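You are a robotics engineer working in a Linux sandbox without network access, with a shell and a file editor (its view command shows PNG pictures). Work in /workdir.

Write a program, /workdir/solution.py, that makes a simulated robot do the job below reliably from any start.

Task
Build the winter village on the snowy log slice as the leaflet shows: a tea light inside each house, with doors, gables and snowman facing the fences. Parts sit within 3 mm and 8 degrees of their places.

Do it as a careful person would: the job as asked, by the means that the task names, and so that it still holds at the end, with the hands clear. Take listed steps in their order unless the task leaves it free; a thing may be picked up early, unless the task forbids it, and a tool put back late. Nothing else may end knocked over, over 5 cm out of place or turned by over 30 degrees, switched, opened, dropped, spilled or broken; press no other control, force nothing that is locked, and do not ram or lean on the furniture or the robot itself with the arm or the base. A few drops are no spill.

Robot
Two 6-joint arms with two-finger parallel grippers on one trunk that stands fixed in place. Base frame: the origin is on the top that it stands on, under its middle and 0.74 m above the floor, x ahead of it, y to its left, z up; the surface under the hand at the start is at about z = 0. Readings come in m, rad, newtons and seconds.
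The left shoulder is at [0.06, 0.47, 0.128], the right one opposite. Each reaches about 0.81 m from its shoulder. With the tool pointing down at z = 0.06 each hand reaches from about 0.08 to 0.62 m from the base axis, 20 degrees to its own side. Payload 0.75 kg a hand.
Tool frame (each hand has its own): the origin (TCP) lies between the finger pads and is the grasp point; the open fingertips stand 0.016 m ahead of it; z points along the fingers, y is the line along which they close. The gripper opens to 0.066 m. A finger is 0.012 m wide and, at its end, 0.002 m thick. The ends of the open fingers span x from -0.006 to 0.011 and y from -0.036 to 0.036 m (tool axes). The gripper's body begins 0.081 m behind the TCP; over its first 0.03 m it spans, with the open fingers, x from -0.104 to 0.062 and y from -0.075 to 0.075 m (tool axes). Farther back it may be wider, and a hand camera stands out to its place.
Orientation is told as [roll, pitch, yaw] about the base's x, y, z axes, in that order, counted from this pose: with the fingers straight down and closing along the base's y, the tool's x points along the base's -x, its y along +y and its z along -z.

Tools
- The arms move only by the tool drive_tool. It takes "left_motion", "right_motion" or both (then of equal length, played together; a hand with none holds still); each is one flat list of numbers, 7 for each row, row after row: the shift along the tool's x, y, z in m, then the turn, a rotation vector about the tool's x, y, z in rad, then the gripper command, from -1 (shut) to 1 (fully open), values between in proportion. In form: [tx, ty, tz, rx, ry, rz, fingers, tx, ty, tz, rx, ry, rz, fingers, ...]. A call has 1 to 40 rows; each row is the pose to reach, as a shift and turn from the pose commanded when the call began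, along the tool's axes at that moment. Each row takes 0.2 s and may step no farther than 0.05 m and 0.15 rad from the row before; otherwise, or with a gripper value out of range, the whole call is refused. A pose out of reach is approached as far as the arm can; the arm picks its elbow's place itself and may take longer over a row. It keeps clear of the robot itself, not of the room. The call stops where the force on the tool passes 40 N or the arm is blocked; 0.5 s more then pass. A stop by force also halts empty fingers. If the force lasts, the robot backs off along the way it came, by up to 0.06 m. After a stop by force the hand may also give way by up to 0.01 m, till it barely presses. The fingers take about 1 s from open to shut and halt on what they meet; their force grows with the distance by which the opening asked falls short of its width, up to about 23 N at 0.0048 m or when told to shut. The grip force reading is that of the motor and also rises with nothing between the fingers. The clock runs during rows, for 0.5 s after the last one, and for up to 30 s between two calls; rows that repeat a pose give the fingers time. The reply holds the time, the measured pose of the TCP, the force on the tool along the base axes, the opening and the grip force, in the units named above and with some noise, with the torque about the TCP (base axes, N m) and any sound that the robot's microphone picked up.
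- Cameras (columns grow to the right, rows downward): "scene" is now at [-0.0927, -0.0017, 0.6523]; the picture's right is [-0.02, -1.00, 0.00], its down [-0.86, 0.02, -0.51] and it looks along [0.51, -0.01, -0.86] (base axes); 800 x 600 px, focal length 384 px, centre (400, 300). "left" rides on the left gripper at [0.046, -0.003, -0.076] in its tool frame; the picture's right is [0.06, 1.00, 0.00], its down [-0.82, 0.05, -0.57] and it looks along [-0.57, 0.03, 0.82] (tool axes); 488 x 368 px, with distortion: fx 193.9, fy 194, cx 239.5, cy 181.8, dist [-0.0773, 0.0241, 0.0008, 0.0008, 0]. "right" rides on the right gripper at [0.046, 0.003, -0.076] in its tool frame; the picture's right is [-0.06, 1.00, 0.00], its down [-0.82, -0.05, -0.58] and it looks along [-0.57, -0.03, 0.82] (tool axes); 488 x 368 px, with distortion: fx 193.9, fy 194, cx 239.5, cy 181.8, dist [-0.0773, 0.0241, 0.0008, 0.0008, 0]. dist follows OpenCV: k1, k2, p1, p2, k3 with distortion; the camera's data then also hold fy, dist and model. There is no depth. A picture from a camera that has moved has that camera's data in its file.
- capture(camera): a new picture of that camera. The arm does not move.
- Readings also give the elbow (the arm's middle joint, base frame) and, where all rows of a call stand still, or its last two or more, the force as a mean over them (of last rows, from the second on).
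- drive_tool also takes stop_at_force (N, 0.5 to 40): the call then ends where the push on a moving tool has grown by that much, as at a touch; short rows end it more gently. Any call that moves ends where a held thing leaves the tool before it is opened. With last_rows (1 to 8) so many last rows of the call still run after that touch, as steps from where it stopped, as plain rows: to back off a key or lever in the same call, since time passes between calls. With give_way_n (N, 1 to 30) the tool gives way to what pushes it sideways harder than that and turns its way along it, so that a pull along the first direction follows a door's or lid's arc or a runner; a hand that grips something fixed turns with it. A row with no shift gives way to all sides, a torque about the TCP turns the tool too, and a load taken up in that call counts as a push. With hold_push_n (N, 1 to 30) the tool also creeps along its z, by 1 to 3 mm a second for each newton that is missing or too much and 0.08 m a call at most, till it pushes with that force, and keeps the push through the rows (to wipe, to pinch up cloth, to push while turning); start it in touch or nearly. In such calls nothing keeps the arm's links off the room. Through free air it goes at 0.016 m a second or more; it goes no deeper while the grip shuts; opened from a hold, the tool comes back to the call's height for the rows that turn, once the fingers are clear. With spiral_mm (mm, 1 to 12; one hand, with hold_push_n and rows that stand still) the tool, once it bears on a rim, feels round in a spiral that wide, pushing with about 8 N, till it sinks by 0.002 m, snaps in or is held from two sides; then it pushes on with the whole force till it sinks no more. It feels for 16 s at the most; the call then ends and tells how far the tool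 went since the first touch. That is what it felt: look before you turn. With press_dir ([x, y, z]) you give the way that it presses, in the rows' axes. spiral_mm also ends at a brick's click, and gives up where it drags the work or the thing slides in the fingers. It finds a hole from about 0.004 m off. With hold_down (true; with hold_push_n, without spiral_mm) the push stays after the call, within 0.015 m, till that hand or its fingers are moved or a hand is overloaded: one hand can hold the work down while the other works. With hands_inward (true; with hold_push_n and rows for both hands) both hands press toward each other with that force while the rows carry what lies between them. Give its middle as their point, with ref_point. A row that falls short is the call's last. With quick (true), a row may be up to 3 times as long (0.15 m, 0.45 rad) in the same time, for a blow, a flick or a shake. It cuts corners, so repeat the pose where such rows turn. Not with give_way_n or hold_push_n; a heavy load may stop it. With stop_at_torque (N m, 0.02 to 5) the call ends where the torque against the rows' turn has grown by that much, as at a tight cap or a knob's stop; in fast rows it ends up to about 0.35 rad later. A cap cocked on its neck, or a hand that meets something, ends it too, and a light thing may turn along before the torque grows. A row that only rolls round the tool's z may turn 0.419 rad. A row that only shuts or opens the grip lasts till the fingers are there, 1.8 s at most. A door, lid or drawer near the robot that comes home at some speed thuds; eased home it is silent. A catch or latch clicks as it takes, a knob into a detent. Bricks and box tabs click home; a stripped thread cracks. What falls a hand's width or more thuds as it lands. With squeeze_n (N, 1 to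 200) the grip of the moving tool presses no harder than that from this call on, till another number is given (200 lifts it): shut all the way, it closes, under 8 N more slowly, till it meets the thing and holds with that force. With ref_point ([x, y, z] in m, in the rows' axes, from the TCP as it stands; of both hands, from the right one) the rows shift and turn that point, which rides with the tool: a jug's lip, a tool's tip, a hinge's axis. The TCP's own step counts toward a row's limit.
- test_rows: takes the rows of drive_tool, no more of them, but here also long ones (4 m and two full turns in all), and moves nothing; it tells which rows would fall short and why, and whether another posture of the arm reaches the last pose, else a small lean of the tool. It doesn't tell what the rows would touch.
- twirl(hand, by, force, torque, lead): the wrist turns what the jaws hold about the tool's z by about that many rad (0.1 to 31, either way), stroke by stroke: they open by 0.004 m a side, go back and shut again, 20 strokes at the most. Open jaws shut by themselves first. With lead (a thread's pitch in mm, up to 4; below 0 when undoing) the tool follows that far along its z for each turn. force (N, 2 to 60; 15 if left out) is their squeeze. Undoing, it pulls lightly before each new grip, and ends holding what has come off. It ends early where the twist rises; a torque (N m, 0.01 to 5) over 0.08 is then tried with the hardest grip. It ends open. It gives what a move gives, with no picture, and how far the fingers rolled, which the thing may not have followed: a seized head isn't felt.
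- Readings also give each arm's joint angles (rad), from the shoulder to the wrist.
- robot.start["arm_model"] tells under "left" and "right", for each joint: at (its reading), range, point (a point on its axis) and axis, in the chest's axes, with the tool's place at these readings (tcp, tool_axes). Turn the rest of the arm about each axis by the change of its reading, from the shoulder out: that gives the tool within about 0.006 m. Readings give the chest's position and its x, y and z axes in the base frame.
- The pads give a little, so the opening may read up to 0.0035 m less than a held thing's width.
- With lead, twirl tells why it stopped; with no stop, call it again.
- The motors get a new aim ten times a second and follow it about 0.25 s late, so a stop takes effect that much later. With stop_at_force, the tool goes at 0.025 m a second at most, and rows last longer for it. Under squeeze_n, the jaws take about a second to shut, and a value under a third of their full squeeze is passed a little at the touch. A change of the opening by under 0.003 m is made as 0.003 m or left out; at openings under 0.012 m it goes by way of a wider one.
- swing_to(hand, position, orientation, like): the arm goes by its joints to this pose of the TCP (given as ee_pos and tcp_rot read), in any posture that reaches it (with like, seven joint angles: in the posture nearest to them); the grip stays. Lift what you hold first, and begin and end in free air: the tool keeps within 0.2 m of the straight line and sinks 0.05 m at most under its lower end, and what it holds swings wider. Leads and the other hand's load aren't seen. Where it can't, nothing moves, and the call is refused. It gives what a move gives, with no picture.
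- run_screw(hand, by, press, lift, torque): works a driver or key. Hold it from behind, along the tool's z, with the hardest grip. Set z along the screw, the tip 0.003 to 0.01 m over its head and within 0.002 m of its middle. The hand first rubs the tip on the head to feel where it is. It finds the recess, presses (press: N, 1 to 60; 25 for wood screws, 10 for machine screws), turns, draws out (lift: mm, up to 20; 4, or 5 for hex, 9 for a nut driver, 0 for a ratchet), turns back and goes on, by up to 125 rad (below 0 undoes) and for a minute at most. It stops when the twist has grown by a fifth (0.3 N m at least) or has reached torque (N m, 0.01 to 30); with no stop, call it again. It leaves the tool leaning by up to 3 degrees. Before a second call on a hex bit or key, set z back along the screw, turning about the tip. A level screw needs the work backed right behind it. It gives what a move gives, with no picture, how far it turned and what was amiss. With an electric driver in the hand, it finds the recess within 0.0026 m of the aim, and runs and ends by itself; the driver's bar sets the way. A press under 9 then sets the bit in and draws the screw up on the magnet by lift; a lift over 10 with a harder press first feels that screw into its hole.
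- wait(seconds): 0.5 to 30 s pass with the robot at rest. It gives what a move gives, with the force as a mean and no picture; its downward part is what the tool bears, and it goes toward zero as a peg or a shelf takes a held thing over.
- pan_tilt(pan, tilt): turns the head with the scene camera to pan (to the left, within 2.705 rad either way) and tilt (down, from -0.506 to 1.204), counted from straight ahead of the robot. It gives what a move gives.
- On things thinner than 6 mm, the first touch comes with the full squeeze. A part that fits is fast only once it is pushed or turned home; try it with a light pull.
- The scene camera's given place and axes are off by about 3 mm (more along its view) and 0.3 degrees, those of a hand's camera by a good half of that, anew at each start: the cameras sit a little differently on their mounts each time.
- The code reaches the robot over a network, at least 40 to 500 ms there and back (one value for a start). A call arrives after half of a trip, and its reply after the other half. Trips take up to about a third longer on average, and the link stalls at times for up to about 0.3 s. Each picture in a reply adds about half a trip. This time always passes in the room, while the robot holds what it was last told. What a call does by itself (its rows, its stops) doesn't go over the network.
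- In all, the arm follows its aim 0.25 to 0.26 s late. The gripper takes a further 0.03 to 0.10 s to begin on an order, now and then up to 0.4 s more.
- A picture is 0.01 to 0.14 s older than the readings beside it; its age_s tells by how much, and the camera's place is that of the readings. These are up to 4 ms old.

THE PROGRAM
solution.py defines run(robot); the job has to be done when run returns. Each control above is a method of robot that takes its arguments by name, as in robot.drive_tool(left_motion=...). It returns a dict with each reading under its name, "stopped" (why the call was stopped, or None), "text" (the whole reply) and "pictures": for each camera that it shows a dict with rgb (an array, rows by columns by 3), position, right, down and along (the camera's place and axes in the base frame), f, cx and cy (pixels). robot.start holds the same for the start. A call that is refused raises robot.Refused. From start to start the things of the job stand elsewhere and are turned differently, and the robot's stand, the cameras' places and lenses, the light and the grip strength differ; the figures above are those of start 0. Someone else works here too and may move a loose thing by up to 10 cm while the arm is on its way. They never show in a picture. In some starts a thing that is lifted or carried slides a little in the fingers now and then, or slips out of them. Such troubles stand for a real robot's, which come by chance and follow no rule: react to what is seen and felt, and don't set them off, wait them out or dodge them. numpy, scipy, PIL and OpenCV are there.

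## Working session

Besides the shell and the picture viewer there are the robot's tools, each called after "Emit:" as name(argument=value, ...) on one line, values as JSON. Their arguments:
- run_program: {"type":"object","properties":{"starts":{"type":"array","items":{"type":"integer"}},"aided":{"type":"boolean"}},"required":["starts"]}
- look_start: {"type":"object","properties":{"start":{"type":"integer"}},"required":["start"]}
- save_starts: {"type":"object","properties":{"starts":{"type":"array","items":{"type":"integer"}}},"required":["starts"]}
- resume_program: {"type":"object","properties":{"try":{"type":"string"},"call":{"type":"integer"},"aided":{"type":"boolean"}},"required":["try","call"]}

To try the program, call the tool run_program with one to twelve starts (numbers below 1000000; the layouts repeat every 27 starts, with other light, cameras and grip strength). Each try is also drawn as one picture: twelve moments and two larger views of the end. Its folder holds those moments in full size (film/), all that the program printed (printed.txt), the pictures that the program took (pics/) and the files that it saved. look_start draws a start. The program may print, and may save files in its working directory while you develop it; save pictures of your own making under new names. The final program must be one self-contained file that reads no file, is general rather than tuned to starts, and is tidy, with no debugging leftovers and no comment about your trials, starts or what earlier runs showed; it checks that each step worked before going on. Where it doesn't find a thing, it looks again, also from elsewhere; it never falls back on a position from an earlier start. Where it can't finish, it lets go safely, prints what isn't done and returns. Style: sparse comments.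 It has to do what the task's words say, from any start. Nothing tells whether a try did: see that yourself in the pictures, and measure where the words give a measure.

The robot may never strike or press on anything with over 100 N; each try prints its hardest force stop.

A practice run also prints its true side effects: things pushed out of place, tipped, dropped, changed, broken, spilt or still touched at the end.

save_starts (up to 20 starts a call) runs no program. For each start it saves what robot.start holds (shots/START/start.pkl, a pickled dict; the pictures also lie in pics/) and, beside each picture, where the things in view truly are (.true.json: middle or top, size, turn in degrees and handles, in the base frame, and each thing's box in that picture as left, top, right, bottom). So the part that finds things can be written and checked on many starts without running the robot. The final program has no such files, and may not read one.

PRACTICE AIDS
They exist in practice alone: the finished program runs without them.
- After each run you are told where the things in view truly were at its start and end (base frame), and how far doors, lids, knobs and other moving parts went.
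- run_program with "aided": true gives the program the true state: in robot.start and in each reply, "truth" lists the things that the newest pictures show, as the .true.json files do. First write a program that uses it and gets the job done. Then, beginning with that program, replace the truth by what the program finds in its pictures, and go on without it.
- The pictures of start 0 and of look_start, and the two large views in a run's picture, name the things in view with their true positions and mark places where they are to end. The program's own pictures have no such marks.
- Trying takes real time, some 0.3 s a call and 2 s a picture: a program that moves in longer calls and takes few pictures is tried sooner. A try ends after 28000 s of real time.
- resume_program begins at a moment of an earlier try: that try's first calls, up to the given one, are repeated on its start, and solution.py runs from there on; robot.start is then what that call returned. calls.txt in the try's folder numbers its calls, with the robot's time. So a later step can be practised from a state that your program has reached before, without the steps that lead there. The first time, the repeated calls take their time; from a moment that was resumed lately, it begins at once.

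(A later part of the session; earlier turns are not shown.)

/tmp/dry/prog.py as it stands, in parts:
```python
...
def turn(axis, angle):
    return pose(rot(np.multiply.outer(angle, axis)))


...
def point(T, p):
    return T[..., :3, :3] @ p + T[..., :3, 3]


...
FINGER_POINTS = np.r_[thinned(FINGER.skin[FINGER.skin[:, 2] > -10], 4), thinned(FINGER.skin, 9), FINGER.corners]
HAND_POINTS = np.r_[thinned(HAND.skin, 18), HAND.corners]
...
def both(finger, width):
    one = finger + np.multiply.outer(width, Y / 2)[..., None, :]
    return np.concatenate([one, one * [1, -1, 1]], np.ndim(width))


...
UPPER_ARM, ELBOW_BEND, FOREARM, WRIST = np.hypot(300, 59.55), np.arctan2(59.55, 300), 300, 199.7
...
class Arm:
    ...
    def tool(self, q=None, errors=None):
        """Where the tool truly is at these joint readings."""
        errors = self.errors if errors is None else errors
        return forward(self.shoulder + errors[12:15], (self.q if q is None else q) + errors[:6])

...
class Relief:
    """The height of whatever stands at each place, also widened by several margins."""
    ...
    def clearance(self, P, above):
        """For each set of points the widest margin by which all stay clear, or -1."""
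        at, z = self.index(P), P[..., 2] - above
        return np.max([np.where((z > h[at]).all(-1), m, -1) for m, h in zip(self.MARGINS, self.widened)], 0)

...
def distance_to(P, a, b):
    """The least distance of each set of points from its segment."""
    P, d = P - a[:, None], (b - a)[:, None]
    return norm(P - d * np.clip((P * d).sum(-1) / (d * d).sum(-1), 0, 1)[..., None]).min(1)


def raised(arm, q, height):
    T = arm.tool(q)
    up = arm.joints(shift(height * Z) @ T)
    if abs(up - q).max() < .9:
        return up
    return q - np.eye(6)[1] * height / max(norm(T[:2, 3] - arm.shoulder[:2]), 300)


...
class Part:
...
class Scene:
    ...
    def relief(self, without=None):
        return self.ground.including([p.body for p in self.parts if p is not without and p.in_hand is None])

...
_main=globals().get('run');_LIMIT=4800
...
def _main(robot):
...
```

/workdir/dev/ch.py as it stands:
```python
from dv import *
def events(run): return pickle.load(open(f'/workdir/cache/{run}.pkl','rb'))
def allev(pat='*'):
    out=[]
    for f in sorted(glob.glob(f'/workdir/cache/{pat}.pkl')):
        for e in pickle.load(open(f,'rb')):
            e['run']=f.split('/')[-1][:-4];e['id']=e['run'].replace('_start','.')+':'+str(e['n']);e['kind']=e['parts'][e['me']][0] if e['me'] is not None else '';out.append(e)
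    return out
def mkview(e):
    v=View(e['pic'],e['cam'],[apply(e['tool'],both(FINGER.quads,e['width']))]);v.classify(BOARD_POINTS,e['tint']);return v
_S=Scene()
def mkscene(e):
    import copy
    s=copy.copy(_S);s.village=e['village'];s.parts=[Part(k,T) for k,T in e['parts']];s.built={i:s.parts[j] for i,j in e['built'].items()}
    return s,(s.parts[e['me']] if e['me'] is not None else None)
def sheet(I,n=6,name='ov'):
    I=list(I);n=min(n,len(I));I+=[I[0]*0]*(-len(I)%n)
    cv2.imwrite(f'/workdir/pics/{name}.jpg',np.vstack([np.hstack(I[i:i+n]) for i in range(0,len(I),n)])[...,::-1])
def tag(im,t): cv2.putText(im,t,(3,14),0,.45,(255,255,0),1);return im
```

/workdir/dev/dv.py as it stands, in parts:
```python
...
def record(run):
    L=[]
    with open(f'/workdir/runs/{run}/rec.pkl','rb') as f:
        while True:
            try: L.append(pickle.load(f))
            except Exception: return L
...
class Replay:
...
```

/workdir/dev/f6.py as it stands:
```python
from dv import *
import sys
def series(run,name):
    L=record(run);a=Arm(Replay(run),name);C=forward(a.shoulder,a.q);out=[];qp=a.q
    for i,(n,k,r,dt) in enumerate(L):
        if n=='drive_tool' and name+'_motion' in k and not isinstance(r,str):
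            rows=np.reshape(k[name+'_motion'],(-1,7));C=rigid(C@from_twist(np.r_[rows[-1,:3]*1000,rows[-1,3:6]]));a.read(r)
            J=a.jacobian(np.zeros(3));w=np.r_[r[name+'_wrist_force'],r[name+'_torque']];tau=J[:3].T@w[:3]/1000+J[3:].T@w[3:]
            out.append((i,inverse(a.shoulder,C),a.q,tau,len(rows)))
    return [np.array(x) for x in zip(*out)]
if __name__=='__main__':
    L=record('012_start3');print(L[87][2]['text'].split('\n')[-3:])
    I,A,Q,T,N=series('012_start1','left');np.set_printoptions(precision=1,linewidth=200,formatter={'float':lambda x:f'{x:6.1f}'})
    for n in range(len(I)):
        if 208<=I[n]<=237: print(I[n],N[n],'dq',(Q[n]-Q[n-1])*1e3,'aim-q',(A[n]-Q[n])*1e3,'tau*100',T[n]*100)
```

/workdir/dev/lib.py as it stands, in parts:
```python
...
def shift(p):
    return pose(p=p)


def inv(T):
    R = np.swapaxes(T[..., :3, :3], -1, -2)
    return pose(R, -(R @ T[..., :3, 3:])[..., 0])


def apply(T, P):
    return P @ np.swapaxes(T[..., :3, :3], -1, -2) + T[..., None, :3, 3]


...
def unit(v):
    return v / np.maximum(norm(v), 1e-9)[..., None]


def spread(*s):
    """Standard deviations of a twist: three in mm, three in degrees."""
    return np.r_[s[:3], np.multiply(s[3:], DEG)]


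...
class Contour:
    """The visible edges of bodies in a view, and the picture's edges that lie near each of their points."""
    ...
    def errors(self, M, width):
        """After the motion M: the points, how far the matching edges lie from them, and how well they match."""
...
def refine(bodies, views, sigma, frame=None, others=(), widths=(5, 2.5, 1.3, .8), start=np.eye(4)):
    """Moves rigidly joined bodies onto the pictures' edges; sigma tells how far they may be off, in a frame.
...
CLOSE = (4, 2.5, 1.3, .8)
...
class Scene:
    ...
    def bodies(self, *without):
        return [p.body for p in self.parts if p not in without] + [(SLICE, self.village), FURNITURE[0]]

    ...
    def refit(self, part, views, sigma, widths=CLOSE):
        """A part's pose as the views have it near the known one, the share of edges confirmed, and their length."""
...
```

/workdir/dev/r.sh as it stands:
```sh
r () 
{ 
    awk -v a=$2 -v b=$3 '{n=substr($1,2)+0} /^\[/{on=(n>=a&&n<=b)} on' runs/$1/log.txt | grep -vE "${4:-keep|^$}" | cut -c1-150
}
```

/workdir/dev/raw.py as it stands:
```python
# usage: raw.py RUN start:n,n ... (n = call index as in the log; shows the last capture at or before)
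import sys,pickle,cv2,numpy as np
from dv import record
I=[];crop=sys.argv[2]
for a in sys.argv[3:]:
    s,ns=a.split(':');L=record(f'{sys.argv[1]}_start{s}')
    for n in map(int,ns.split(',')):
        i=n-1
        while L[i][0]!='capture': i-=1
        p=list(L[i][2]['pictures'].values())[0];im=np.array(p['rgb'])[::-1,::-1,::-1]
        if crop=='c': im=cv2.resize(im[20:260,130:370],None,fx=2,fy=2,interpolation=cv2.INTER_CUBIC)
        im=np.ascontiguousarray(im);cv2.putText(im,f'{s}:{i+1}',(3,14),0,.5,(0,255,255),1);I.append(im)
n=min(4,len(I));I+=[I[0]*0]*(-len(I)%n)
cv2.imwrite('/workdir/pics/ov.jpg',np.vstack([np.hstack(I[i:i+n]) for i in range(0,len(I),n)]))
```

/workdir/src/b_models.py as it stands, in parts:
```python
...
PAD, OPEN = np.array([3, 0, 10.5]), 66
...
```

View /workdir/pics/ov.jpg

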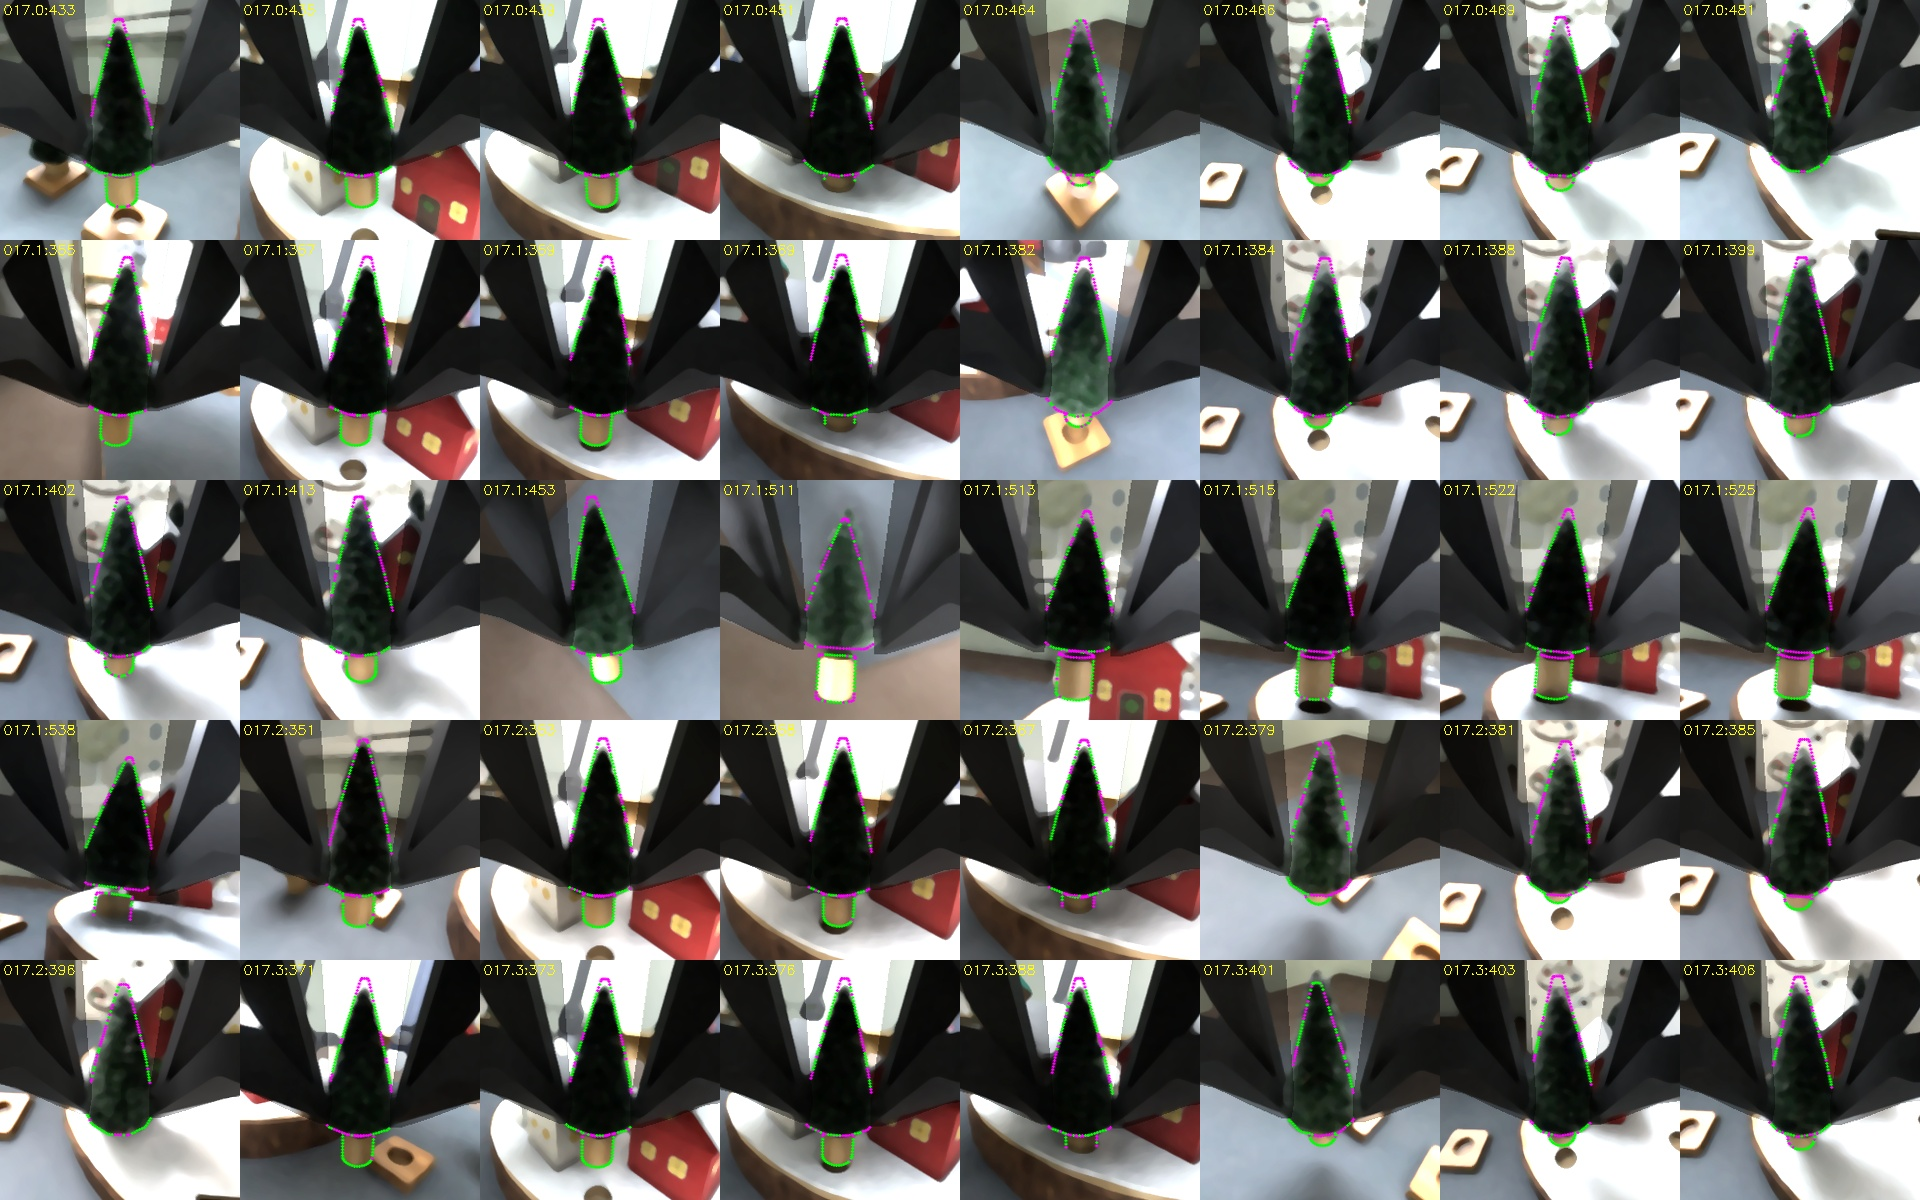

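```bash
cd /workdir/dev && cat > m3.py <<'E'
# residuals (mm, + = picture's edge lies outside) by height, for parts standing at rest or just taken
from ch import *
import sys
lib.note=lambda *a:None
A=allev()
for kind in sys.argv[1:]:
    R=[]
    for e in A:
        if e['kind']!=kind or not (e['who'][0]=='look_at' and e['who'][1]=='pick' or e['who'][0]=='check_hold'): continue
        v=mkview(e);s,p=mkscene(e);others=s.bodies(p)
        if e['who'][0]=='look_at':
            k=0;ok=p.upright
            if not ok: continue
            T=s.refit(p,[v],spread(2,2,.2,.05,.05,3))[0]
        else:
            k+=1
            if k>3 or not ok: continue
            if k==1: at=e['as_taken']
            T=e['tool']@at;T=refine([(p.mesh,T)],[v],spread(1,.5,.1,1,1,1),e['tool']@shift(PAD),others,CLOSE[1:])[0]@T
        C=Contour(v,[(p.mesh,T)],others,5);w,sl,gap,wt=C.errors(np.eye(4),1.8);L=apply(inv(T),w)
        n=unit(sl@T[:3,:3]);R.append(np.c_[L[:,2],gap*C.P[:,2]/v.f,wt,n[:,2],(n[:,:2]*unit(L[:,:2])).sum(1)])
    R=np.concatenate(R);R=R[R[:,2]>.5];print(kind,len(R),np.median(R[:,4]))
    for lo in np.arange(0,92,3):
        o=''
        for nm,sel in (('side',abs(R[:,3])<.45),('down',R[:,3]<-.45),('up',R[:,3]>.45)):
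            r=R[(R[:,0]>=lo-.01)&(R[:,0]<lo+2.99)&sel]
            if len(r)>15: o+=f' {nm} {np.median(r[:,1]):5.2f}±{np.std(r[:,1]):.2f} ({len(r)})'
        if o: print(lo,o)
E
python m3.py 'green fir' 'teal fir' lamp snowman
```

```text
green fir 4990 0.9438229345133544
0  side  0.05±0.33 (376) down  0.12±0.29 (370)
3  side -0.00±0.22 (44)
6  side  0.04±0.21 (71)
9  side -0.00±0.20 (39)
12  side -0.01±0.28 (29)
15  up -0.69±0.30 (52)
21  down -0.13±0.37 (98)
24  side -0.14±0.50 (606) down -0.14±0.45 (460)
27  side -0.05±0.59 (30)
30  side -0.04±0.62 (41)
33  side  0.07±0.59 (44)
36  side  0.23±0.60 (71)
39  side  0.01±0.64 (76)
42  side -0.01±0.49 (88)
45  side  0.12±0.50 (107)
48  side  0.15±0.50 (165)
51  side  0.03±0.54 (174)
54  side  0.04±0.45 (198)
57  side  0.11±0.53 (217)
60  side  0.07±0.49 (203)
63  side  0.01±0.48 (189)
66  side  0.08±0.50 (196)
69  side  0.20±0.49 (211)
72  side  0.06±0.50 (203)
75  side  0.04±0.54 (217)
78  side  0.13±0.46 (189)
81  side  0.06±0.47 (110)
84  up -0.61±0.49 (109)
teal fir 1200 0.931665933767251
0  side -0.07±0.29 (239) down -0.11±0.26 (46)
24  side -0.12±0.44 (235) down  0.10±0.41 (139)
36  side -0.07±0.35 (34)
39  side -0.11±0.38 (37)
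42  side  0.06±0.35 (59)
45  side  0.13±0.28 (59)
48  side  0.08±0.30 (54)
51  side  0.14±0.39 (68)
54  side  0.00±0.42 (54)
57  side -0.13±0.30 (53)
60  side -0.31±0.33 (23) up -0.46±0.40 (52)
lamp 957 0.9573042682302133
0  side -0.17±0.49 (84)
3  side -0.39±0.43 (17)
9  side -0.30±0.36 (24)
12  side -0.04±0.40 (101)
24  side -0.16±0.26 (20)
51  side  0.02±0.30 (112)
66  side  0.13±0.58 (495) up  0.27±0.22 (68)
snowman 2187 0.8435644453488492
0  side -0.32±0.27 (167)
18  side  0.12±0.33 (216)
24  side  0.12±0.56 (84)
33  side  0.42±0.14 (109) down  0.48±0.14 (62)
36  side  0.15±0.47 (55) up -0.51±0.35 (84)
39  side  0.02±0.40 (161)
42  side -0.22±0.35 (146) down -0.27±0.19 (37) up  0.09±0.26 (21)
45  side  0.10±0.34 (291) down -0.14±0.19 (102) up  0.22±0.23 (190)
48  side -0.21±0.19 (27)
51  side -0.10±0.24 (35)
54  side  0.01±0.19 (29)
57  side -0.03±0.23 (124) up -0.11±0.13 (216)
```

```bash
cd /workdir && source dev/r.sh; r 017_start1 345 415 "keep|village|settle"; r 017_start3 364 390 "keep|village|settle"
```

```text
[347] look green fir [-0.9 -1.2 0.8 0.0 -0.0 -0.5] 0.39 51.96
[350] look green fir [0.3 -0.1 0.5 0.0 -0.0 -0.9] 0.42 63.15
[353] grip green fir [-0.4 1.6 -1.6 -0.4 0.0 0.5] 34.70 34
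[355] hold green fir [-0.1 0.2 0.1 -0.5 -0.2 1.0] 0.43 [-1.7 0.2 1.9 -0.2 6.0 1.6] 0.44 34.70
[355] PLAN 11 green fir 3.69 True left 35.70 49.70 <474.2 385.5 72.6 yaw -98.9 tilt 37.6> <407.1 70.8 70.1 yaw -134.1 tilt 37.2>
[357] hold green fir [-0.0 0.3 -0.5 -0.2 -0.3 0.5] 0.50 [-0.5 0.4 -1.1 -0.1 2.0 0.4] 0.48 34.70
[359] hold green fir [0.1 0.4 -0.4 -0.2 -0.5 0.5] 0.48 [0.1 0.3 -0.8 0.2 -0.6 1.4] 0.48 34.70
[361] lower 2 3.13 2.04 2.30 False [404.6 69.0]
[362] lower 1 5.75 2.91 3.50 True [404.6 68.3]
[363] lower 11 5.75 7.08 0.10 False [405.9 68.3]
[364] lower 1 8.38 8.08 1.20 False [405.9 68.2]
[365] lower 1 11.00 9.37 0.80 False [405.8 68.0]
[366] lower 1 13.63 10.85 2.20 False [405.6 67.9]
[367] lower 2 16.26 11.03 6.10 True [405.2 67.3]
[369] hold green fir [-0.4 -0.3 -0.0 -0.1 0.1 -0.0] 0.37 [-2.3 0.0 -3.1 2.7 -9.0 2.2] 0.42 34.70
[369] PECK green fir 0 [-0.0 -0.5 -0.0 -0.2 -0.1 0.2] [406.0 68.8] 10 [-0.7 -1.6 -1.1 1.1 0.4 0.4]
[373] SEATED green fir [-0.3 -1.7 0.0 -0.3 -0.4 -0.5] 0.46 [-0.0 -0.3 0.2 -0.0 0.0 0.1] 0.39
[373] PLAN 12 green fir 3.17 True left 56.00 48.00 <310.6 204.1 50.9 yaw -117.8 tilt 15.0> <293.1 113.3 72.5 yaw -0.1 tilt 15.2>
[375] look green fir [-1.3 -1.3 0.2 0.0 0.0 -0.3] 0.49 37.43
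[377] look green fir [0.0 0.8 0.4 0.0 0.0 -0.5] 0.41 50.70
[380] grip green fir [-0.1 -0.1 0.3 -0.1 1.2 -0.1] 35.70 34
[382] hold green fir [0.1 -0.1 -0.4 -0.0 0.3 0.0] 0.31 [-0.8 -1.6 14.6 -7.1 34.3 0.7] 0.36 35.70
[382] PLAN 12 green fir 1.66 True left 36.70 50.70 <308.4 204.2 76.0 yaw -119.0 tilt 16.3> <292.9 113.4 72.4 yaw -0.0 tilt 16.6>
[384] hold green fir [0.4 0.2 -0.1 -0.1 1.1 -0.0] 0.40 [-1.1 0.4 1.4 0.4 5.7 0.8] 0.48 35.70
[388] hold green fir [-0.3 0.1 -0.2 -0.2 0.2 0.1] 0.35 [0.4 0.1 -0.4 0.2 12.3 -0.2] 0.41 35.70
[393] lower 2 2.27 0.28 1.10 False [292.0 112.7]
[394] lower 1 4.04 0.28 3.30 True [292.1 112.8]
[395] lower 11 4.04 1.38 3.70 False [294.3 113.0]
[396] lower 1 5.81 1.37 3.80 True [294.3 113.0]
[397] lower 11 5.81 2.27 5.60 True [294.1 112.3]
[399] hold green fir [-0.4 0.4 -0.3 0.5 0.3 -0.3] 0.37 [-1.1 0.5 -0.6 1.4 11.9 -0.2] 0.46 35.70
[399] PECK green fir 0 [0.6 -0.3 -0.1 -0.6 0.3 -0.4] [292.3 112.3] 10 [2.0 0.1 7.7 0.1 -0.4 0.6]
[402] hold green fir [-0.8 0.4 -0.3 0.6 0.1 -0.3] 0.37 [-0.7 0.4 -1.3 1.2 12.0 0.1] 0.47 35.70
[407] lower 2 2.29 0.94 0.60 False [293.1 111.7]
[408] lower 1 4.08 1.44 2.20 False [293.1 111.8]
[409] lower 1 5.87 1.84 5.50 True [293.5 111.5]
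[410] lower 11 5.87 2.84 6.40 True [296.1 112.2]
[411] lower 11 5.87 3.26 3.60 True [297.1 110.7]
[413] hold green fir [-0.1 -0.0 -0.1 0.4 0.0 -0.2] 0.25 [-13.6 -0.8 33.0 -11.2 56.6 -19.7] 0.48 35.30
[413] PECK green fir 1 [-0.2 0.1 0.0 -0.4 -0.5 0.8] [281.7 119.0] 10 [3.0 -4.7 -9.4 7.0 56.4 21.3]
Setback: a pose is out of reach
[366] look green fir [0.4 0.5 0.9 -0.0 -0.0 -3.3] 0.43 65.42
[369] grip green fir [0.4 0.7 1.1 -0.7 -0.1 -0.4] 35.40 34
[371] hold green fir [0.4 0.7 -0.6 0.3 0.1 -0.4] 0.49 [0.8 0.3 -3.9 0.1 0.9 0.3] 0.50 35.40
[371] PLAN 11 green fir 4.14 True left 36.40 42.40 <350.9 202.7 75.8 yaw -136.0 tilt 37.6> <407.4 70.3 72.7 yaw -135.3 tilt 37.1>
[373] hold green fir [0.3 0.3 -0.4 -0.3 0.3 0.5] 0.39 [0.5 0.6 -2.6 0.0 1.7 -0.3] 0.43 35.40
[376] hold green fir [0.3 0.3 -0.3 -0.5 0.2 0.7] 0.40 [-1.5 -0.1 3.9 -6.6 5.1 -5.0] 0.41 35.40
[379] lower 1 3.22 1.92 1.00 False [406.6 68.7]
[380] lower 1 5.94 3.08 3.00 True [406.1 68.1]
[381] lower 11 5.94 3.52 3.20 True [406.1 66.9]
[382] lower 11 5.94 7.31 1.10 False [407.6 67.7]
[383] lower 1 8.66 7.92 0.60 False [407.7 67.7]
[384] lower 1 11.38 9.23 1.80 False [407.7 67.7]
[385] lower 1 14.10 11.01 3.50 False [407.1 67.4]
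[386] lower 2 16.82 11.05 7.20 True [406.8 67.0]
[388] hold green fir [-0.3 0.3 -0.1 0.7 -0.0 -1.1] 0.40 [-0.4 -0.2 1.3 0.3 12.5 -0.7] 0.34 35.40
[388] PECK green fir 0 [-0.1 0.1 0.0 0.4 0.0 -0.1] [407.3 68.1] 10 [-0.4 -1.3 -0.0 1.0 2.3 1.7]
```

```bash
cd /workdir/dev && cat > cache2.py <<'E'
# replays a run and stores the arguments of every route that failed
import sys,os,pickle,importlib.util,copy,numpy as np
from dv import Replay,Done
run=sys.argv[1];os.makedirs('/tmp/rp',exist_ok=True);os.chdir('/tmp/rp')
sp=importlib.util.spec_from_file_location('prog',f'/workdir/runs/{run}/prog.py');P=importlib.util.module_from_spec(sp);sp.loader.exec_module(P)
R=Replay(run);E=[];P.note=lambda *a:None;P.print=lambda *a:None
rt=P.route
def route(arm,goal,relief):
    try: return rt(arm,goal,relief)
    except P.Setback:
        E.append(dict(n=R.i,arm=arm.name,q=arm.q,errors=arm.errors,width=arm.width,opening=arm.opening,held=(arm.held.kind,arm.held.in_hand) if arm.held else None,goal=goal,heights=relief.heights));raise
P.route=route
try: P._main(R)
except Done as e: print(e)
pickle.dump(E,open(f'/tmp/route_{run}.pkl','wb'));print(run,len(E))
E
export OMP_NUM_THREADS=1 OPENBLAS_NUM_THREADS=1; (python cache2.py 017_start0; python cache2.py 017_start3) & python cache2.py 017_start7; wait
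cat > m4.py <<'E'
from ch import *
def cases():
  for f in sorted(glob.glob('/tmp/route_*.pkl')):
    R=Replay('015_start1')
    for e in pickle.load(open(f,'rb')):
        a=Arm(R,e['arm']);a.q,a.errors,a.width,a.opening=e['q'],e['errors'],e['width'],e['opening']
        if e['held']: a.held=Part(e['held'][0],np.eye(4));a.held.in_hand=e['held'][1]
        yield f[11:-4]+':%d'%e['n'],a,e['goal'],Relief(e['heights'])
def parts(self,arm,q):
    T = arm.tool(q)
    hand, wrist = apply(T, HAND_POINTS), point(T, -WRIST * Z)
    elbow = arm.shoulder + point(turn(Z, q[:, 0]) @ turn(Y, q[:, 1] + ELBOW_BEND), UPPER_ARM * Z)
    front = hand[:, HAND_POINTS[:, 2] > -150]
    return np.c_[T[:,:3,3],distance_to(front, arm.shoulder[None], elbow) - 20, distance_to(front, elbow, wrist),self.clearance(apply(T, both(FINGER_POINTS, np.full(len(q),arm.width))), 8), self.clearance(hand, 14),self.clearance(np.linspace(elbow, wrist, 8, axis=1), 55)].round()
if __name__=='__main__':
  for id,a,g,r in cases():
    print(id,a.q,g)
    for q in (a.q,g): print(parts(r,a,np.array([raised(a,q,h) for h in (0,45,150)])).astype(int).tolist())
E
python m4.py
```

```text
017_start0 2
017_start7 6
017_start3 3
017_start0:656 [ 0.1   0.26  1.84 -0.17  1.32  0.48] [-0.13  0.58  1.48  0.19  1.86 -2.93]
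[[404, -467, 60, 233, 65, 12, 12, 12], [404, -467, 105, 227, 63, 12, 12, 12], [404, -467, 210, 210, 49, 12, 12, 12]]
[[403, -479, 66, 151, 20, 12, 12, 12], [403, -479, 111, 140, 5, 12, 12, 12], [397, -478, 217, 150, 19, 12, 12, 12]]
017_start0:692 [ 0.14 -0.37  1.99  0.03  1.54  0.14] [-0.14  0.57  1.48  0.2   1.86 -2.92]
[[301, -432, 215, 186, 60, 12, 12, 12], [301, -432, 260, 193, 54, 12, 12, 12], [301, -432, 365, 184, 35, 12, 12, 12]]
[[402, -480, 66, 151, 20, 12, 12, 12], [402, -480, 111, 140, 6, 12, 12, 12], [396, -479, 217, 151, 20, 12, 12, 12]]
017_start3:653 [0.84 0.79 0.54 0.67 2.1  1.24] [ 0.1  -0.42  2.    0.13  1.52  0.19]
[[304, -40, 197, 172, 29, 12, 12, 12], [299, -47, 241, 172, 29, 12, 12, 12], [277, -73, 337, 172, 29, 12, 12, 12]]
[[300, -430, 220, 190, 59, 12, 12, 12], [300, -430, 265, 199, 53, 12, 12, 12], [300, -430, 370, 193, 35, 12, 12, 12]]
017_start3:654 [0.84 0.7  0.52 0.67 2.11 1.25] [ 0.1  -0.42  2.    0.13  1.52  0.19]
[[300, -47, 246, 171, 28, 12, 12, 12], [292, -57, 289, 171, 28, 12, 12, 12], [263, -92, 383, 170, 28, 12, 12, 12]]
[[300, -430, 220, 190, 59, 12, 12, 12], [300, -430, 265, 199, 53, 12, 12, 12], [300, -430, 370, 193, 35, 12, 12, 12]]
017_start3:654 [0.84 0.7  0.52 0.67 2.11 1.25] [ 0.1  -0.42  2.    0.13  1.52  0.19]
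[[300, -47, 246, 171, 28, 12, 12, 12], [292, -57, 289, 171, 28, 12, 12, 12], [263, -92, 383, 170, 28, 12, 12, 12]]
[[300, -430, 220, 190, 59, 12, 12, 12], [300, -430, 265, 199, 53, 12, 12, 12], [300, -430, 370, 193, 35, 12, 12, 12]]
017_start7:631 [ 1.9   0.32  2.11 -0.93  1.25  2.43] [-0.34  0.49  1.7   0.51  1.61  0.59]
[[104, -132, 46, 202, 64, 12, 8, 12], [104, -132, 91, 198, 63, 12, 8, 12], [104, -132, 196, 199, 57, 12, 8, 12]]
[[404, -488, 53, 222, 57, 12, 12, 12], [404, -488, 98, 212, 50, 12, 12, 12], [404, -488, 203, 186, 32, 12, 12, 12]]
017_start7:632 [ 1.9   0.21  2.07 -0.89  1.35  2.31] [ 0.16 -0.38  1.99  0.02  1.54  0.19]
[[105, -133, 93, 197, 62, 12, 8, 12], [105, -133, 138, 197, 60, 12, 8, 12], [105, -133, 243, 200, 54, 12, 8, 12]]
[[300, -430, 220, 186, 59, 12, 12, 12], [300, -430, 265, 193, 54, 12, 12, 12], [300, -430, 370, 183, 35, 12, 12, 12]]
017_start7:633 [ 1.91  0.11  2.01 -0.87  1.45  2.18] [ 0.16 -0.38  1.99  0.02  1.54  0.19]
[[105, -133, 143, 197, 60, 12, 8, 12], [105, -133, 188, 198, 57, 12, 8, 12], [105, -133, 293, 197, 50, 12, 8, 12]]
[[300, -430, 220, 186, 59, 12, 12, 12], [300, -430, 265, 193, 54, 12, 12, 12], [300, -430, 370, 183, 35, 12, 12, 12]]
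017_start7:634 [ 1.91  0.04  1.92 -0.86  1.56  2.05] [ 0.16 -0.38  1.99  0.02  1.54  0.19]
[[104, -132, 194, 199, 57, 12, 4, 12], [104, -132, 239, 200, 54, 12, 4, 12], [104, -132, 344, 192, 44, 12, 4, 12]]
[[300, -430, 220, 186, 59, 12, 12, 12], [300, -430, 265, 193, 54, 12, 12, 12], [300, -430, 370, 183, 35, 12, 12, 12]]
017_start7:635 [ 1.91 -0.01  1.8  -0.86  1.67  1.92] [ 0.16 -0.38  1.99  0.02  1.54  0.19]
[[103, -133, 244, 199, 54, 12, 4, 12], [103, -133, 289, 197, 50, 12, 4, 12], [103, -133, 394, 180, 38, 12, 4, 12]]
[[300, -430, 220, 186, 59, 12, 12, 12], [300, -430, 265, 193, 54, 12, 12, 12], [300, -430, 370, 183, 35, 12, 12, 12]]
017_start7:635 [ 1.91 -0.01  1.8  -0.86  1.67  1.92] [-0.34  0.49  1.7   0.51  1.61  0.59]
[[103, -133, 244, 199, 54, 12, 4, 12], [103, -133, 289, 197, 50, 12, 4, 12], [103, -133, 394, 180, 38, 12, 4, 12]]
[[404, -488, 53, 222, 57, 12, 12, 12], [404, -488, 98, 212, 50, 12, 12, 12], [404, -488, 203, 186, 32, 12, 12, 12]]
```

```bash
cd /workdir/dev && cat > m5.py <<'E'
from m4 import *
id,a,g,r=next(cases());a.errors=a.errors*0
for q6 in np.arange(0,3.1,.2):
    q=np.tile([0,.3,1.5,0,0,q6],(60,1));q[:,4]=np.linspace(1.5,2.2,60);d=parts(r,a,q)[:,4]
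    print(round(q6,1),[round(q[d>=k,4].max(),2) for k in (20,25,30)])
# what the robot has really done
mx={}
for run in sorted(glob.glob('/workdir/runs/*/rec.pkl')):
    for n,k,rep,dt in record(run.split('/')[-2]):
        if isinstance(rep,dict) and 'left_joint angles' in rep:
            for s in ('left','right'):
                q=rep[s+'_joint angles'];b=round(abs(q[6])*2.5)/2.5;mx[b]=max(mx.get(b,0),q[5])
print(sorted(mx.items()))
E
python m5.py; ls ../runs/*/rec.pkl | wc -l; ls /tmp/found*.pkl | wc -l
```

```text
0.0 [np.float64(2.2), np.float64(2.19), np.float64(2.12)]
0.2 [np.float64(2.2), np.float64(2.19), np.float64(2.12)]
0.4 [np.float64(2.2), np.float64(2.16), np.float64(2.09)]
0.6 [np.float64(2.18), np.float64(2.11), np.float64(2.03)]
0.8 [np.float64(2.14), np.float64(2.07), np.float64(2.01)]
1.0 [np.float64(2.2), np.float64(2.12), np.float64(2.05)]
1.2 [np.float64(2.2), np.float64(2.16), np.float64(2.08)]
1.4 [np.float64(2.2), np.float64(2.2), np.float64(2.13)]
1.6 [np.float64(2.2), np.float64(2.2), np.float64(2.12)]
1.8 [np.float64(2.2), np.float64(2.19), np.float64(2.11)]
2.0 [np.float64(2.2), np.float64(2.16), np.float64(2.09)]
2.2 [np.float64(2.16), np.float64(2.09), np.float64(2.02)]
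2.4 [np.float64(2.14), np.float64(2.07), np.float64(2.01)]
2.6 [np.float64(2.05), np.float64(1.97), np.float64(1.9)]
2.8 [np.float64(1.89), np.float64(1.84), np.float64(1.8)]
3.0 [np.float64(1.86), np.float64(1.81), np.float64(1.77)]
[(0.0, 1.897), (0.4, 1.957), (0.8, 1.965), (1.2, 2.11), (1.6, 1.761), (2.0, 2.0), (2.4, 2.068), (2.8, 1.855)]
26
6
```

```bash
cd /workdir/dev && ls ../runs/*/rec.pkl | cut -d/ -f3 | tr '\n' ' '; ls -t *.py | head -24 | tr '\n' ' '; cat f8.py; source r.sh; cd ..; r 017_start0 36 38 "keep|^$"; r 017_start0 120 200 "keep|settle|lower|village"
```

```text
009_start0 009_start13 009_start17 009_start23 009_start7 009_start8 010_start1 010_start2 011_start1 011_start2 012_start3 013_start1 013_start2 013_start3 014_start1 014_start2 014_start3 015_start1 015_start2 015_start3 016_start3 017_start0 017_start1 017_start2 017_start3 017_start7 m5.py m4.py cache2.py m3.py m2.py lib.py m1.py ch.py cache.py raw.py ovs.py p3.py p2.py dry2.py names.py x3.py ed.py g3.py dry.py x5.py g2.py x4.py rec.py g1.py from f6 import *
import re
W=260;im=np.full((2*W,6*W,3),255,np.uint8);k=W/2/30
for row,run in enumerate(sys.argv[1:3]):
    log=open(f'../runs/{run}/log.txt').read();bad={int(m[1])-1+d for m in re.finditer(r'\[(\d+)\] lower',log) for d in range(0,4)}
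    for name,col in (('left',(255,0,0)),('right',(0,0,255))):
        I,A,Q,T,N=series(run,name);ok=np.array([i not in bad for i in I]);S=A-Q
        for n in range(1,len(I)):
            near=ok&(abs(Q-Q[n]).max(1)<.09)&(abs(I-I[n])<70)
            if not ok[n] or near.sum()<6 or abs(Q[n]-Q[n-1]).max()>.05: continue
            c=(np.percentile(S[near],90,axis=0)+np.percentile(S[near],10,axis=0))/2;c[1]=-sag(Q[n])[1]
            for j in range(6):
                x,y=(A[n,j]-Q[n-1,j]-c[j])*1e3,(Q[n,j]-Q[n-1,j])*1e3;s=k/2 if j==1 else k
                if max(abs(x),abs(y))*s<W/2: cv2.circle(im,(int(W*j+W/2+x*s),int(W*row+W/2-y*s)),1,col,-1)
for r in range(2):
  for j in range(6):
    cv2.rectangle(im,(W*j,W*r),(W*j+W,W*r+W),(0,0,0));cv2.line(im,(W*j,W*r+W),(W*j+W,W*r),(0,160,0))
    for t in range(-20,21,10): im[W*r:W*r+W:5,int(W*j+W/2+t*k)]=100
cv2.imwrite('/workdir/pics/a.jpg',im)
[37] cal right [0.4 0.3 -0.1 -0.9 -0.3 0.4] [0.9 -0.2 0.1] [-1.0 0.4 -0.0] res [-0.2 -0.2 0.5 0.1 -0.1 -0.4]
[38] find village 0.90 <328.3 0.1 42.0 yaw 0.0 tilt 0.0>
[38] found white roof <371.8 -247.7 12.1 yaw 179.7 tilt 0.0>
[38] found blue house <398.5 387.7 12.0 yaw 62.0 tilt 0.0>
[38] found white house <299.7 389.6 12.0 yaw -22.2 tilt 0.0>
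[38] found tower <375.3 197.0 9.3 yaw -130.4 tilt 0.2>
[38] found blue roof <307.1 -413.5 9.1 yaw -93.9 tilt 22.2>
[38] found red roof <472.4 -412.4 11.4 yaw 161.9 tilt 28.5>
[38] found green fir <310.4 204.8 12.0 yaw 120.4 tilt 0.0>
[38] found red house <485.2 368.1 13.3 yaw -179.6 tilt 33.6>
[38] found green fir <319.7 275.1 12.0 yaw -117.6 tilt 0.0>
[38] found spire <282.4 -193.0 12.0 yaw -83.6 tilt 0.0>
[38] found teal fir <549.1 -289.7 20.3 yaw 177.3 tilt 107.4>
[38] found fence <210.1 -345.8 12.0 yaw 0.0 tilt 0.0>
[38] found fence <212.5 -255.6 12.0 yaw 1.2 tilt 0.0>
[38] found lamp <319.7 -205.9 12.0 yaw 40.5 tilt 0.0>
[38] found tea light <125.3 177.1 0.0 yaw -134.0 tilt 0.0>
[38] found tea light <112.8 342.0 0.0 yaw 178.0 tilt 0.0>
[38] found tea light <174.5 70.0 12.0 yaw -113.3 tilt 0.0>
[38] found snowman <134.7 -162.1 -0.0 yaw -120.9 tilt 0.0>
[38] clutter 289
[38] PLAN 0 tea light 2.49 True left 57.00 49.00 <175.7 67.2 42.0 yaw -68.3 tilt 0.0> <350.4 86.0 62.0 yaw -45.0 tilt 0.0>
[126] hold tea light [-1.7 0.0 -1.1 0.1 -0.6 0.1] 0.82 [-1.4 0.0 -1.9 0.2 -1.6 0.1] 0.85 33.60
[126] PECK tea light 1 [0.1 -0.3 -0.1 -0.6 0.0 -0.2] [346.9 -93.7] 4 [-0.5 -0.7 -1.5 -0.4 -0.2 0.5]
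[130] SEATED tea light [-0.5 -0.2 -1.3 0.9 0.6 0.5] 0.87 [-0.4 -0.2 -0.1 0.0 0.0 -0.0] 0.87
[130] orient red house -269.51 <485.2 368.1 13.3 yaw -179.6 tilt 33.6>
[130] PLAN 3 red house 4.02 True left 66.00 62.00 <508.9 360.0 50.6 yaw -1.0 tilt 20.0> <348.5 88.1 81.0 yaw -179.9 tilt 15.0>
[132] look red house [0.4 3.4 -0.6 -5.7 1.2 -14.1] 0.62 218.16
Setback: stopped in row 2 (left hand): the force on the tool passed its limit at 62 N (the readings are from after the stop); the commanded pose is no
[171] SEATED tea light [0.2 -0.2 -0.7 1.2 -1.1 -0.7] 0.60 [0.2 -0.0 -0.1 0.1 -0.1 -0.1] 0.58
[171] SEATED tea light [-0.2 0.1 -1.3 1.3 -1.4 -0.1] 0.62 [-0.2 0.2 -0.2 0.0 -0.0 -0.0] 0.58
[171] SEATED tea light [-0.5 -0.5 -0.1 1.4 -0.8 0.1] 0.57 [-0.4 -0.3 -0.0 0.1 -0.0 -0.0] 0.57
[171] clutter 305
[171] PLAN 3 red house 4.32 True left 66.00 62.00 <508.5 364.2 51.4 yaw -16.5 tilt 10.5> <349.7 87.8 81.0 yaw -180.0 tilt 22.5>
[173] look red house [-0.8 -0.5 0.7 -3.3 0.9 -0.9] 0.74 273.60
[176] look red house [0.1 0.1 0.0 -0.0 0.1 0.1] 0.73 295.98
[180] grip red house [0.8 0.4 -0.3 -0.0 0.3 -0.2] 47.30 48
[182] hold red house [-0.4 0.0 0.1 0.1 -0.2 0.1] 0.69 [-0.4 0.1 0.1 0.1 -0.2 0.1] 0.69 47.30
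[182] PLAN 3 red house 1.97 True left 48.30 62.30 <507.3 364.6 74.2 yaw -17.6 tilt 10.3> <349.3 87.8 80.9 yaw -179.8 tilt 22.6>
[184] hold red house [-0.6 0.0 1.6 0.1 -2.2 0.2] 0.65 [-0.6 0.1 1.8 0.1 -2.3 0.2] 0.64 47.30
[189] hold red house [-0.5 0.0 1.6 0.1 -2.1 0.3] 0.62 [-0.5 0.0 1.7 0.1 -2.2 0.4] 0.63 47.30
[198] hold red house [-0.5 0.0 0.9 -0.0 -1.1 0.3] 0.64 [-0.5 0.0 1.0 0.0 -1.2 0.4] 0.65 47.30
[198] PECK red house 0 [0.5 -0.2 -0.1 -0.4 -0.3 0.0] [347.7 87.7] 6 [0.1 0.1 0.7 0.4 -0.4 0.3]
```

```bash
cd /workdir/dev && python - <<'E'
from dv import *
L=record('017_start0')
for i in range(130,134):
    n,k,r,dt=L[i];print(i+1,n,{a:(np.array(b).reshape(-1,7)[-4:].round(3).tolist() if 'motion' in a else b) for a,b in k.items()});print(r['text'][:700])
E
python raw.py 017 f 0:132,173,176
```

```text
131 drive_tool {'left_motion': [[-0.368, -0.227, -0.198, -0.703, -0.242, 1.766, 1.0], [-0.384, -0.225, -0.164, -0.783, -0.195, 1.742, 1.0], [-0.401, -0.22, -0.131, -0.861, -0.148, 1.715, 1.0], [-0.401, -0.22, -0.131, -0.861, -0.148, 1.715, 1.0]]}
time_s: 198.1
left_ee_pos: [0.5057, 0.3491, 0.1156]
left_tcp_rot: [0.138, 0.26, -0.134]
left_wrist_force: [-33.0, 7.8, 17.2]
left_torque: [-1.14, -4.58, 0.01]
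left_grip_width: 0.0657
left_grip_force: 0.2
left_joint angles: [0.305, 0.6, 0.0, 1.089, -0.094, 1.731, 0.15]
left_elbow: [0.2679, 0.404, 0.3419]
right_ee_pos: [0.2995, -0.4295, 0.216]
right_tcp_rot: [0.028, 0.018, 0.002]
right_wrist_force: [-1.7, -0.3, -1.9]
right_torque: [0.05, -0.05, -0.01]
right_grip_width: 0.0659
right_grip_force: 0.0
right_joint angles: [0.141, -0.375, 0.0, 1.99, 0.03, 1.539, 0.14]
right_elbow: [0.0061, -0.4782, 0.429]
left joints allow a turn about the tool's z of: [3.142, -2.793]
chest position: [-0.0002, -0.0,
132 capture {'camera': 'left'}
taken
133 drive_tool {'left_motion': [[-0.01, 0.001, 0.031, 0.012, -0.005, 0.192, 1.0], [-0.012, 0.002, 0.039, 0.012, -0.005, 0.24, 1.0], [-0.015, 0.002, 0.046, 0.014, -0.005, 0.287, 1.0], [-0.015, 0.002, 0.046, 0.014, -0.005, 0.287, 1.0]]}
time_s: 199.4
left_ee_pos: [0.506, 0.3494, 0.1158]
left_tcp_rot: [0.136, 0.257, -0.14]
left_wrist_force: [0.8, -1.7, 3.4]
left_torque: [-0.03, -0.45, -0.1]
left_grip_width: 0.0657
left_grip_force: 0.1
left_joint angles: [0.304, 0.597, 0.0, 1.094, -0.093, 1.726, 0.145]
left_elbow: [0.2682, 0.4051, 0.3431]
right_ee_pos: [0.2995, -0.4296, 0.216]
right_tcp_rot: [0.028, 0.018, 0.002]
right_wrist_force: [-0.6, -0.6, 0.2]
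right_torque: [0.01, -0.07, -0.01]
right_grip_width: 0.0659
right_grip_force: 0.1
right_joint angles: [0.141, -0.375, 0.0, 1.99, 0.03, 1.539, 0.14]
right_elbow: [0.0061, -0.4782, 0.429]
left joints allow a turn about the tool's z of: [3.142, -2.793]
chest position: [-0.0001, -0.0,
134 drive_tool {'left_motion': [[0.018, 0.009, -0.063, 0.002, -0.032, -0.003, 1.0], [0.018, 0.009, -0.063, 0.002, -0.032, -0.003, 1.0], [0.018, 0.009, -0.063, 0.002, -0.032, -0.003, 1.0], [0.018, 0.009, -0.063, 0.002, -0.032, -0.003, 1.0]]}
time_s: 202.2
left_ee_pos: [0.5051, 0.3493, 0.1699]
left_tcp_rot: [0.136, 0.255, -0.136]
left_wrist_force: [0.7, -0.3, -1.0]
left_mean force: [0.09, -0.24, -1.46]
left_torque: [-0.02, -0.01, 0.01]
left_grip_width: 0.0657
left_grip_force: 0.1
left_joint angles: [0.304, 0.585, 0.0, 0.932, -0.096, 1.897, 0.131]
left_elbow: [0.265, 0.406, 0.345]
right_ee_pos: [0.2995, -0.4295, 0.216]
right_tcp_rot: [0.028, 0.018, 0.002]
right_wrist_force: [-0.9, 0.1, -0.2]
right_mean force: [-0.81, -0.04, -0.48]
right_torque: [0.0, -0.07, 0.01]
right_grip_width: 0.0659
right_grip_force: 0.1
right_joint angles: [0.141, -0.375, 0.0, 1.99, 0.03, 1.539, 0.14]
right_elbow: [0.0061, -0.4782, 0.429]
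left joints allow a
```

View /workdir/pics/ov.jpg

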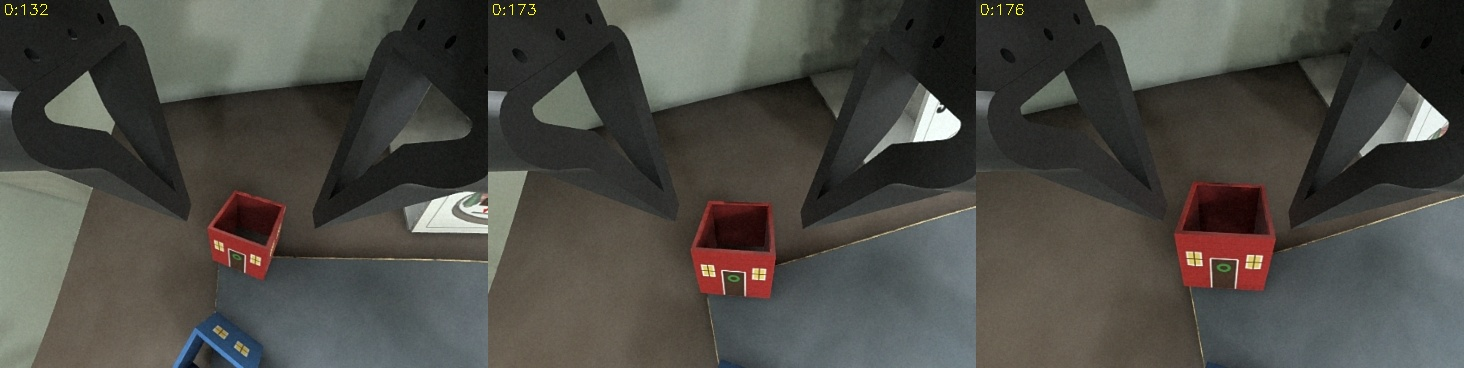

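```bash
cd /workdir && ls runs/017_start0 runs/017_start0/film; python - <<'E'
import cv2,glob,numpy as np
F=sorted(glob.glob('/workdir/runs/017_start0/film/*'))
I=[cv2.imread(f) for f in F[2:5]];print([i.shape for i in I])
cv2.imwrite('/workdir/pics/a.jpg',np.hstack(I))
E
```

```text
runs/017_start0:
calls.txt
film
film.png
log.txt
ov
pics
printed.txt
prog.py
rec.pkl
solution.py

runs/017_start0/film:
00_0s.png
01_33s.png
02_74s.png
03_133s.png
04_187s.png
05_262s.png
06_363s.png
07_502s.png
08_659s.png
09_801s.png
10_903s.png
11_1027s.png
[(400, 640, 3), (400, 640, 3), (400, 640, 3)]
```

View /workdir/pics/a.jpg

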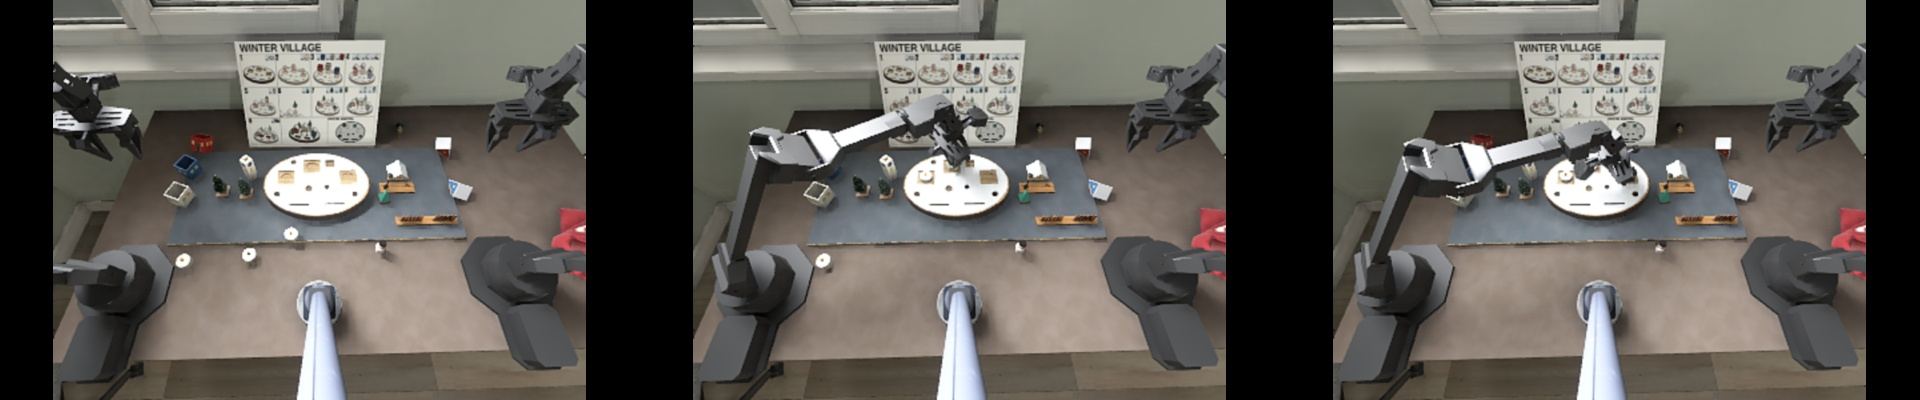

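View /workdir/start0/pics/000_scene.png

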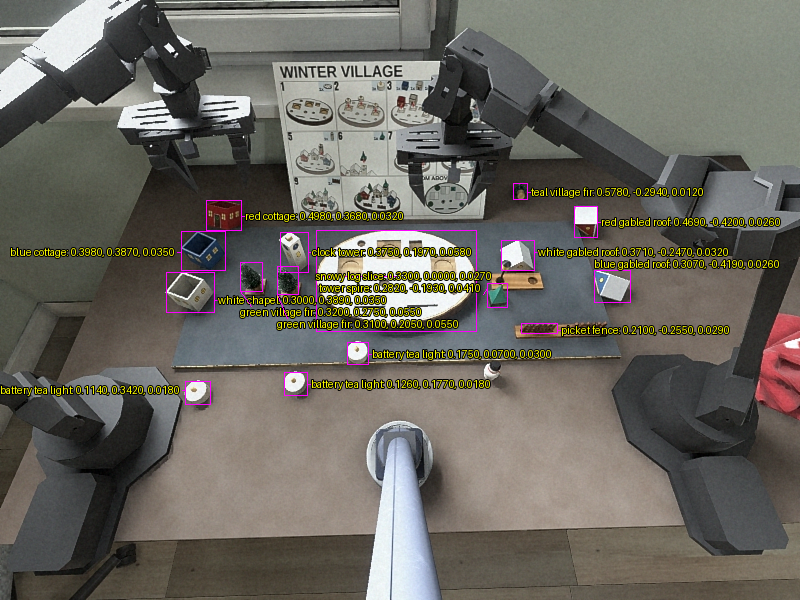

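```bash
cd /workdir && python - <<'E'
import cv2,glob,numpy as np
I=[]
for s in (1,2,3,5,7,8,13,17,19,23,28,30):
    f=sorted(glob.glob(f'shots/{s}/pics/*scene.png'))[0];im=cv2.resize(cv2.imread(f),None,fx=.6,fy=.6,interpolation=cv2.INTER_AREA);cv2.putText(im,str(s),(5,350),0,.8,(0,255,255),2);I.append(im)
cv2.imwrite('pics/a.jpg',np.vstack([np.hstack(I[i:i+4]) for i in range(0,12,4)]))
E
```

```text
(no output)
```

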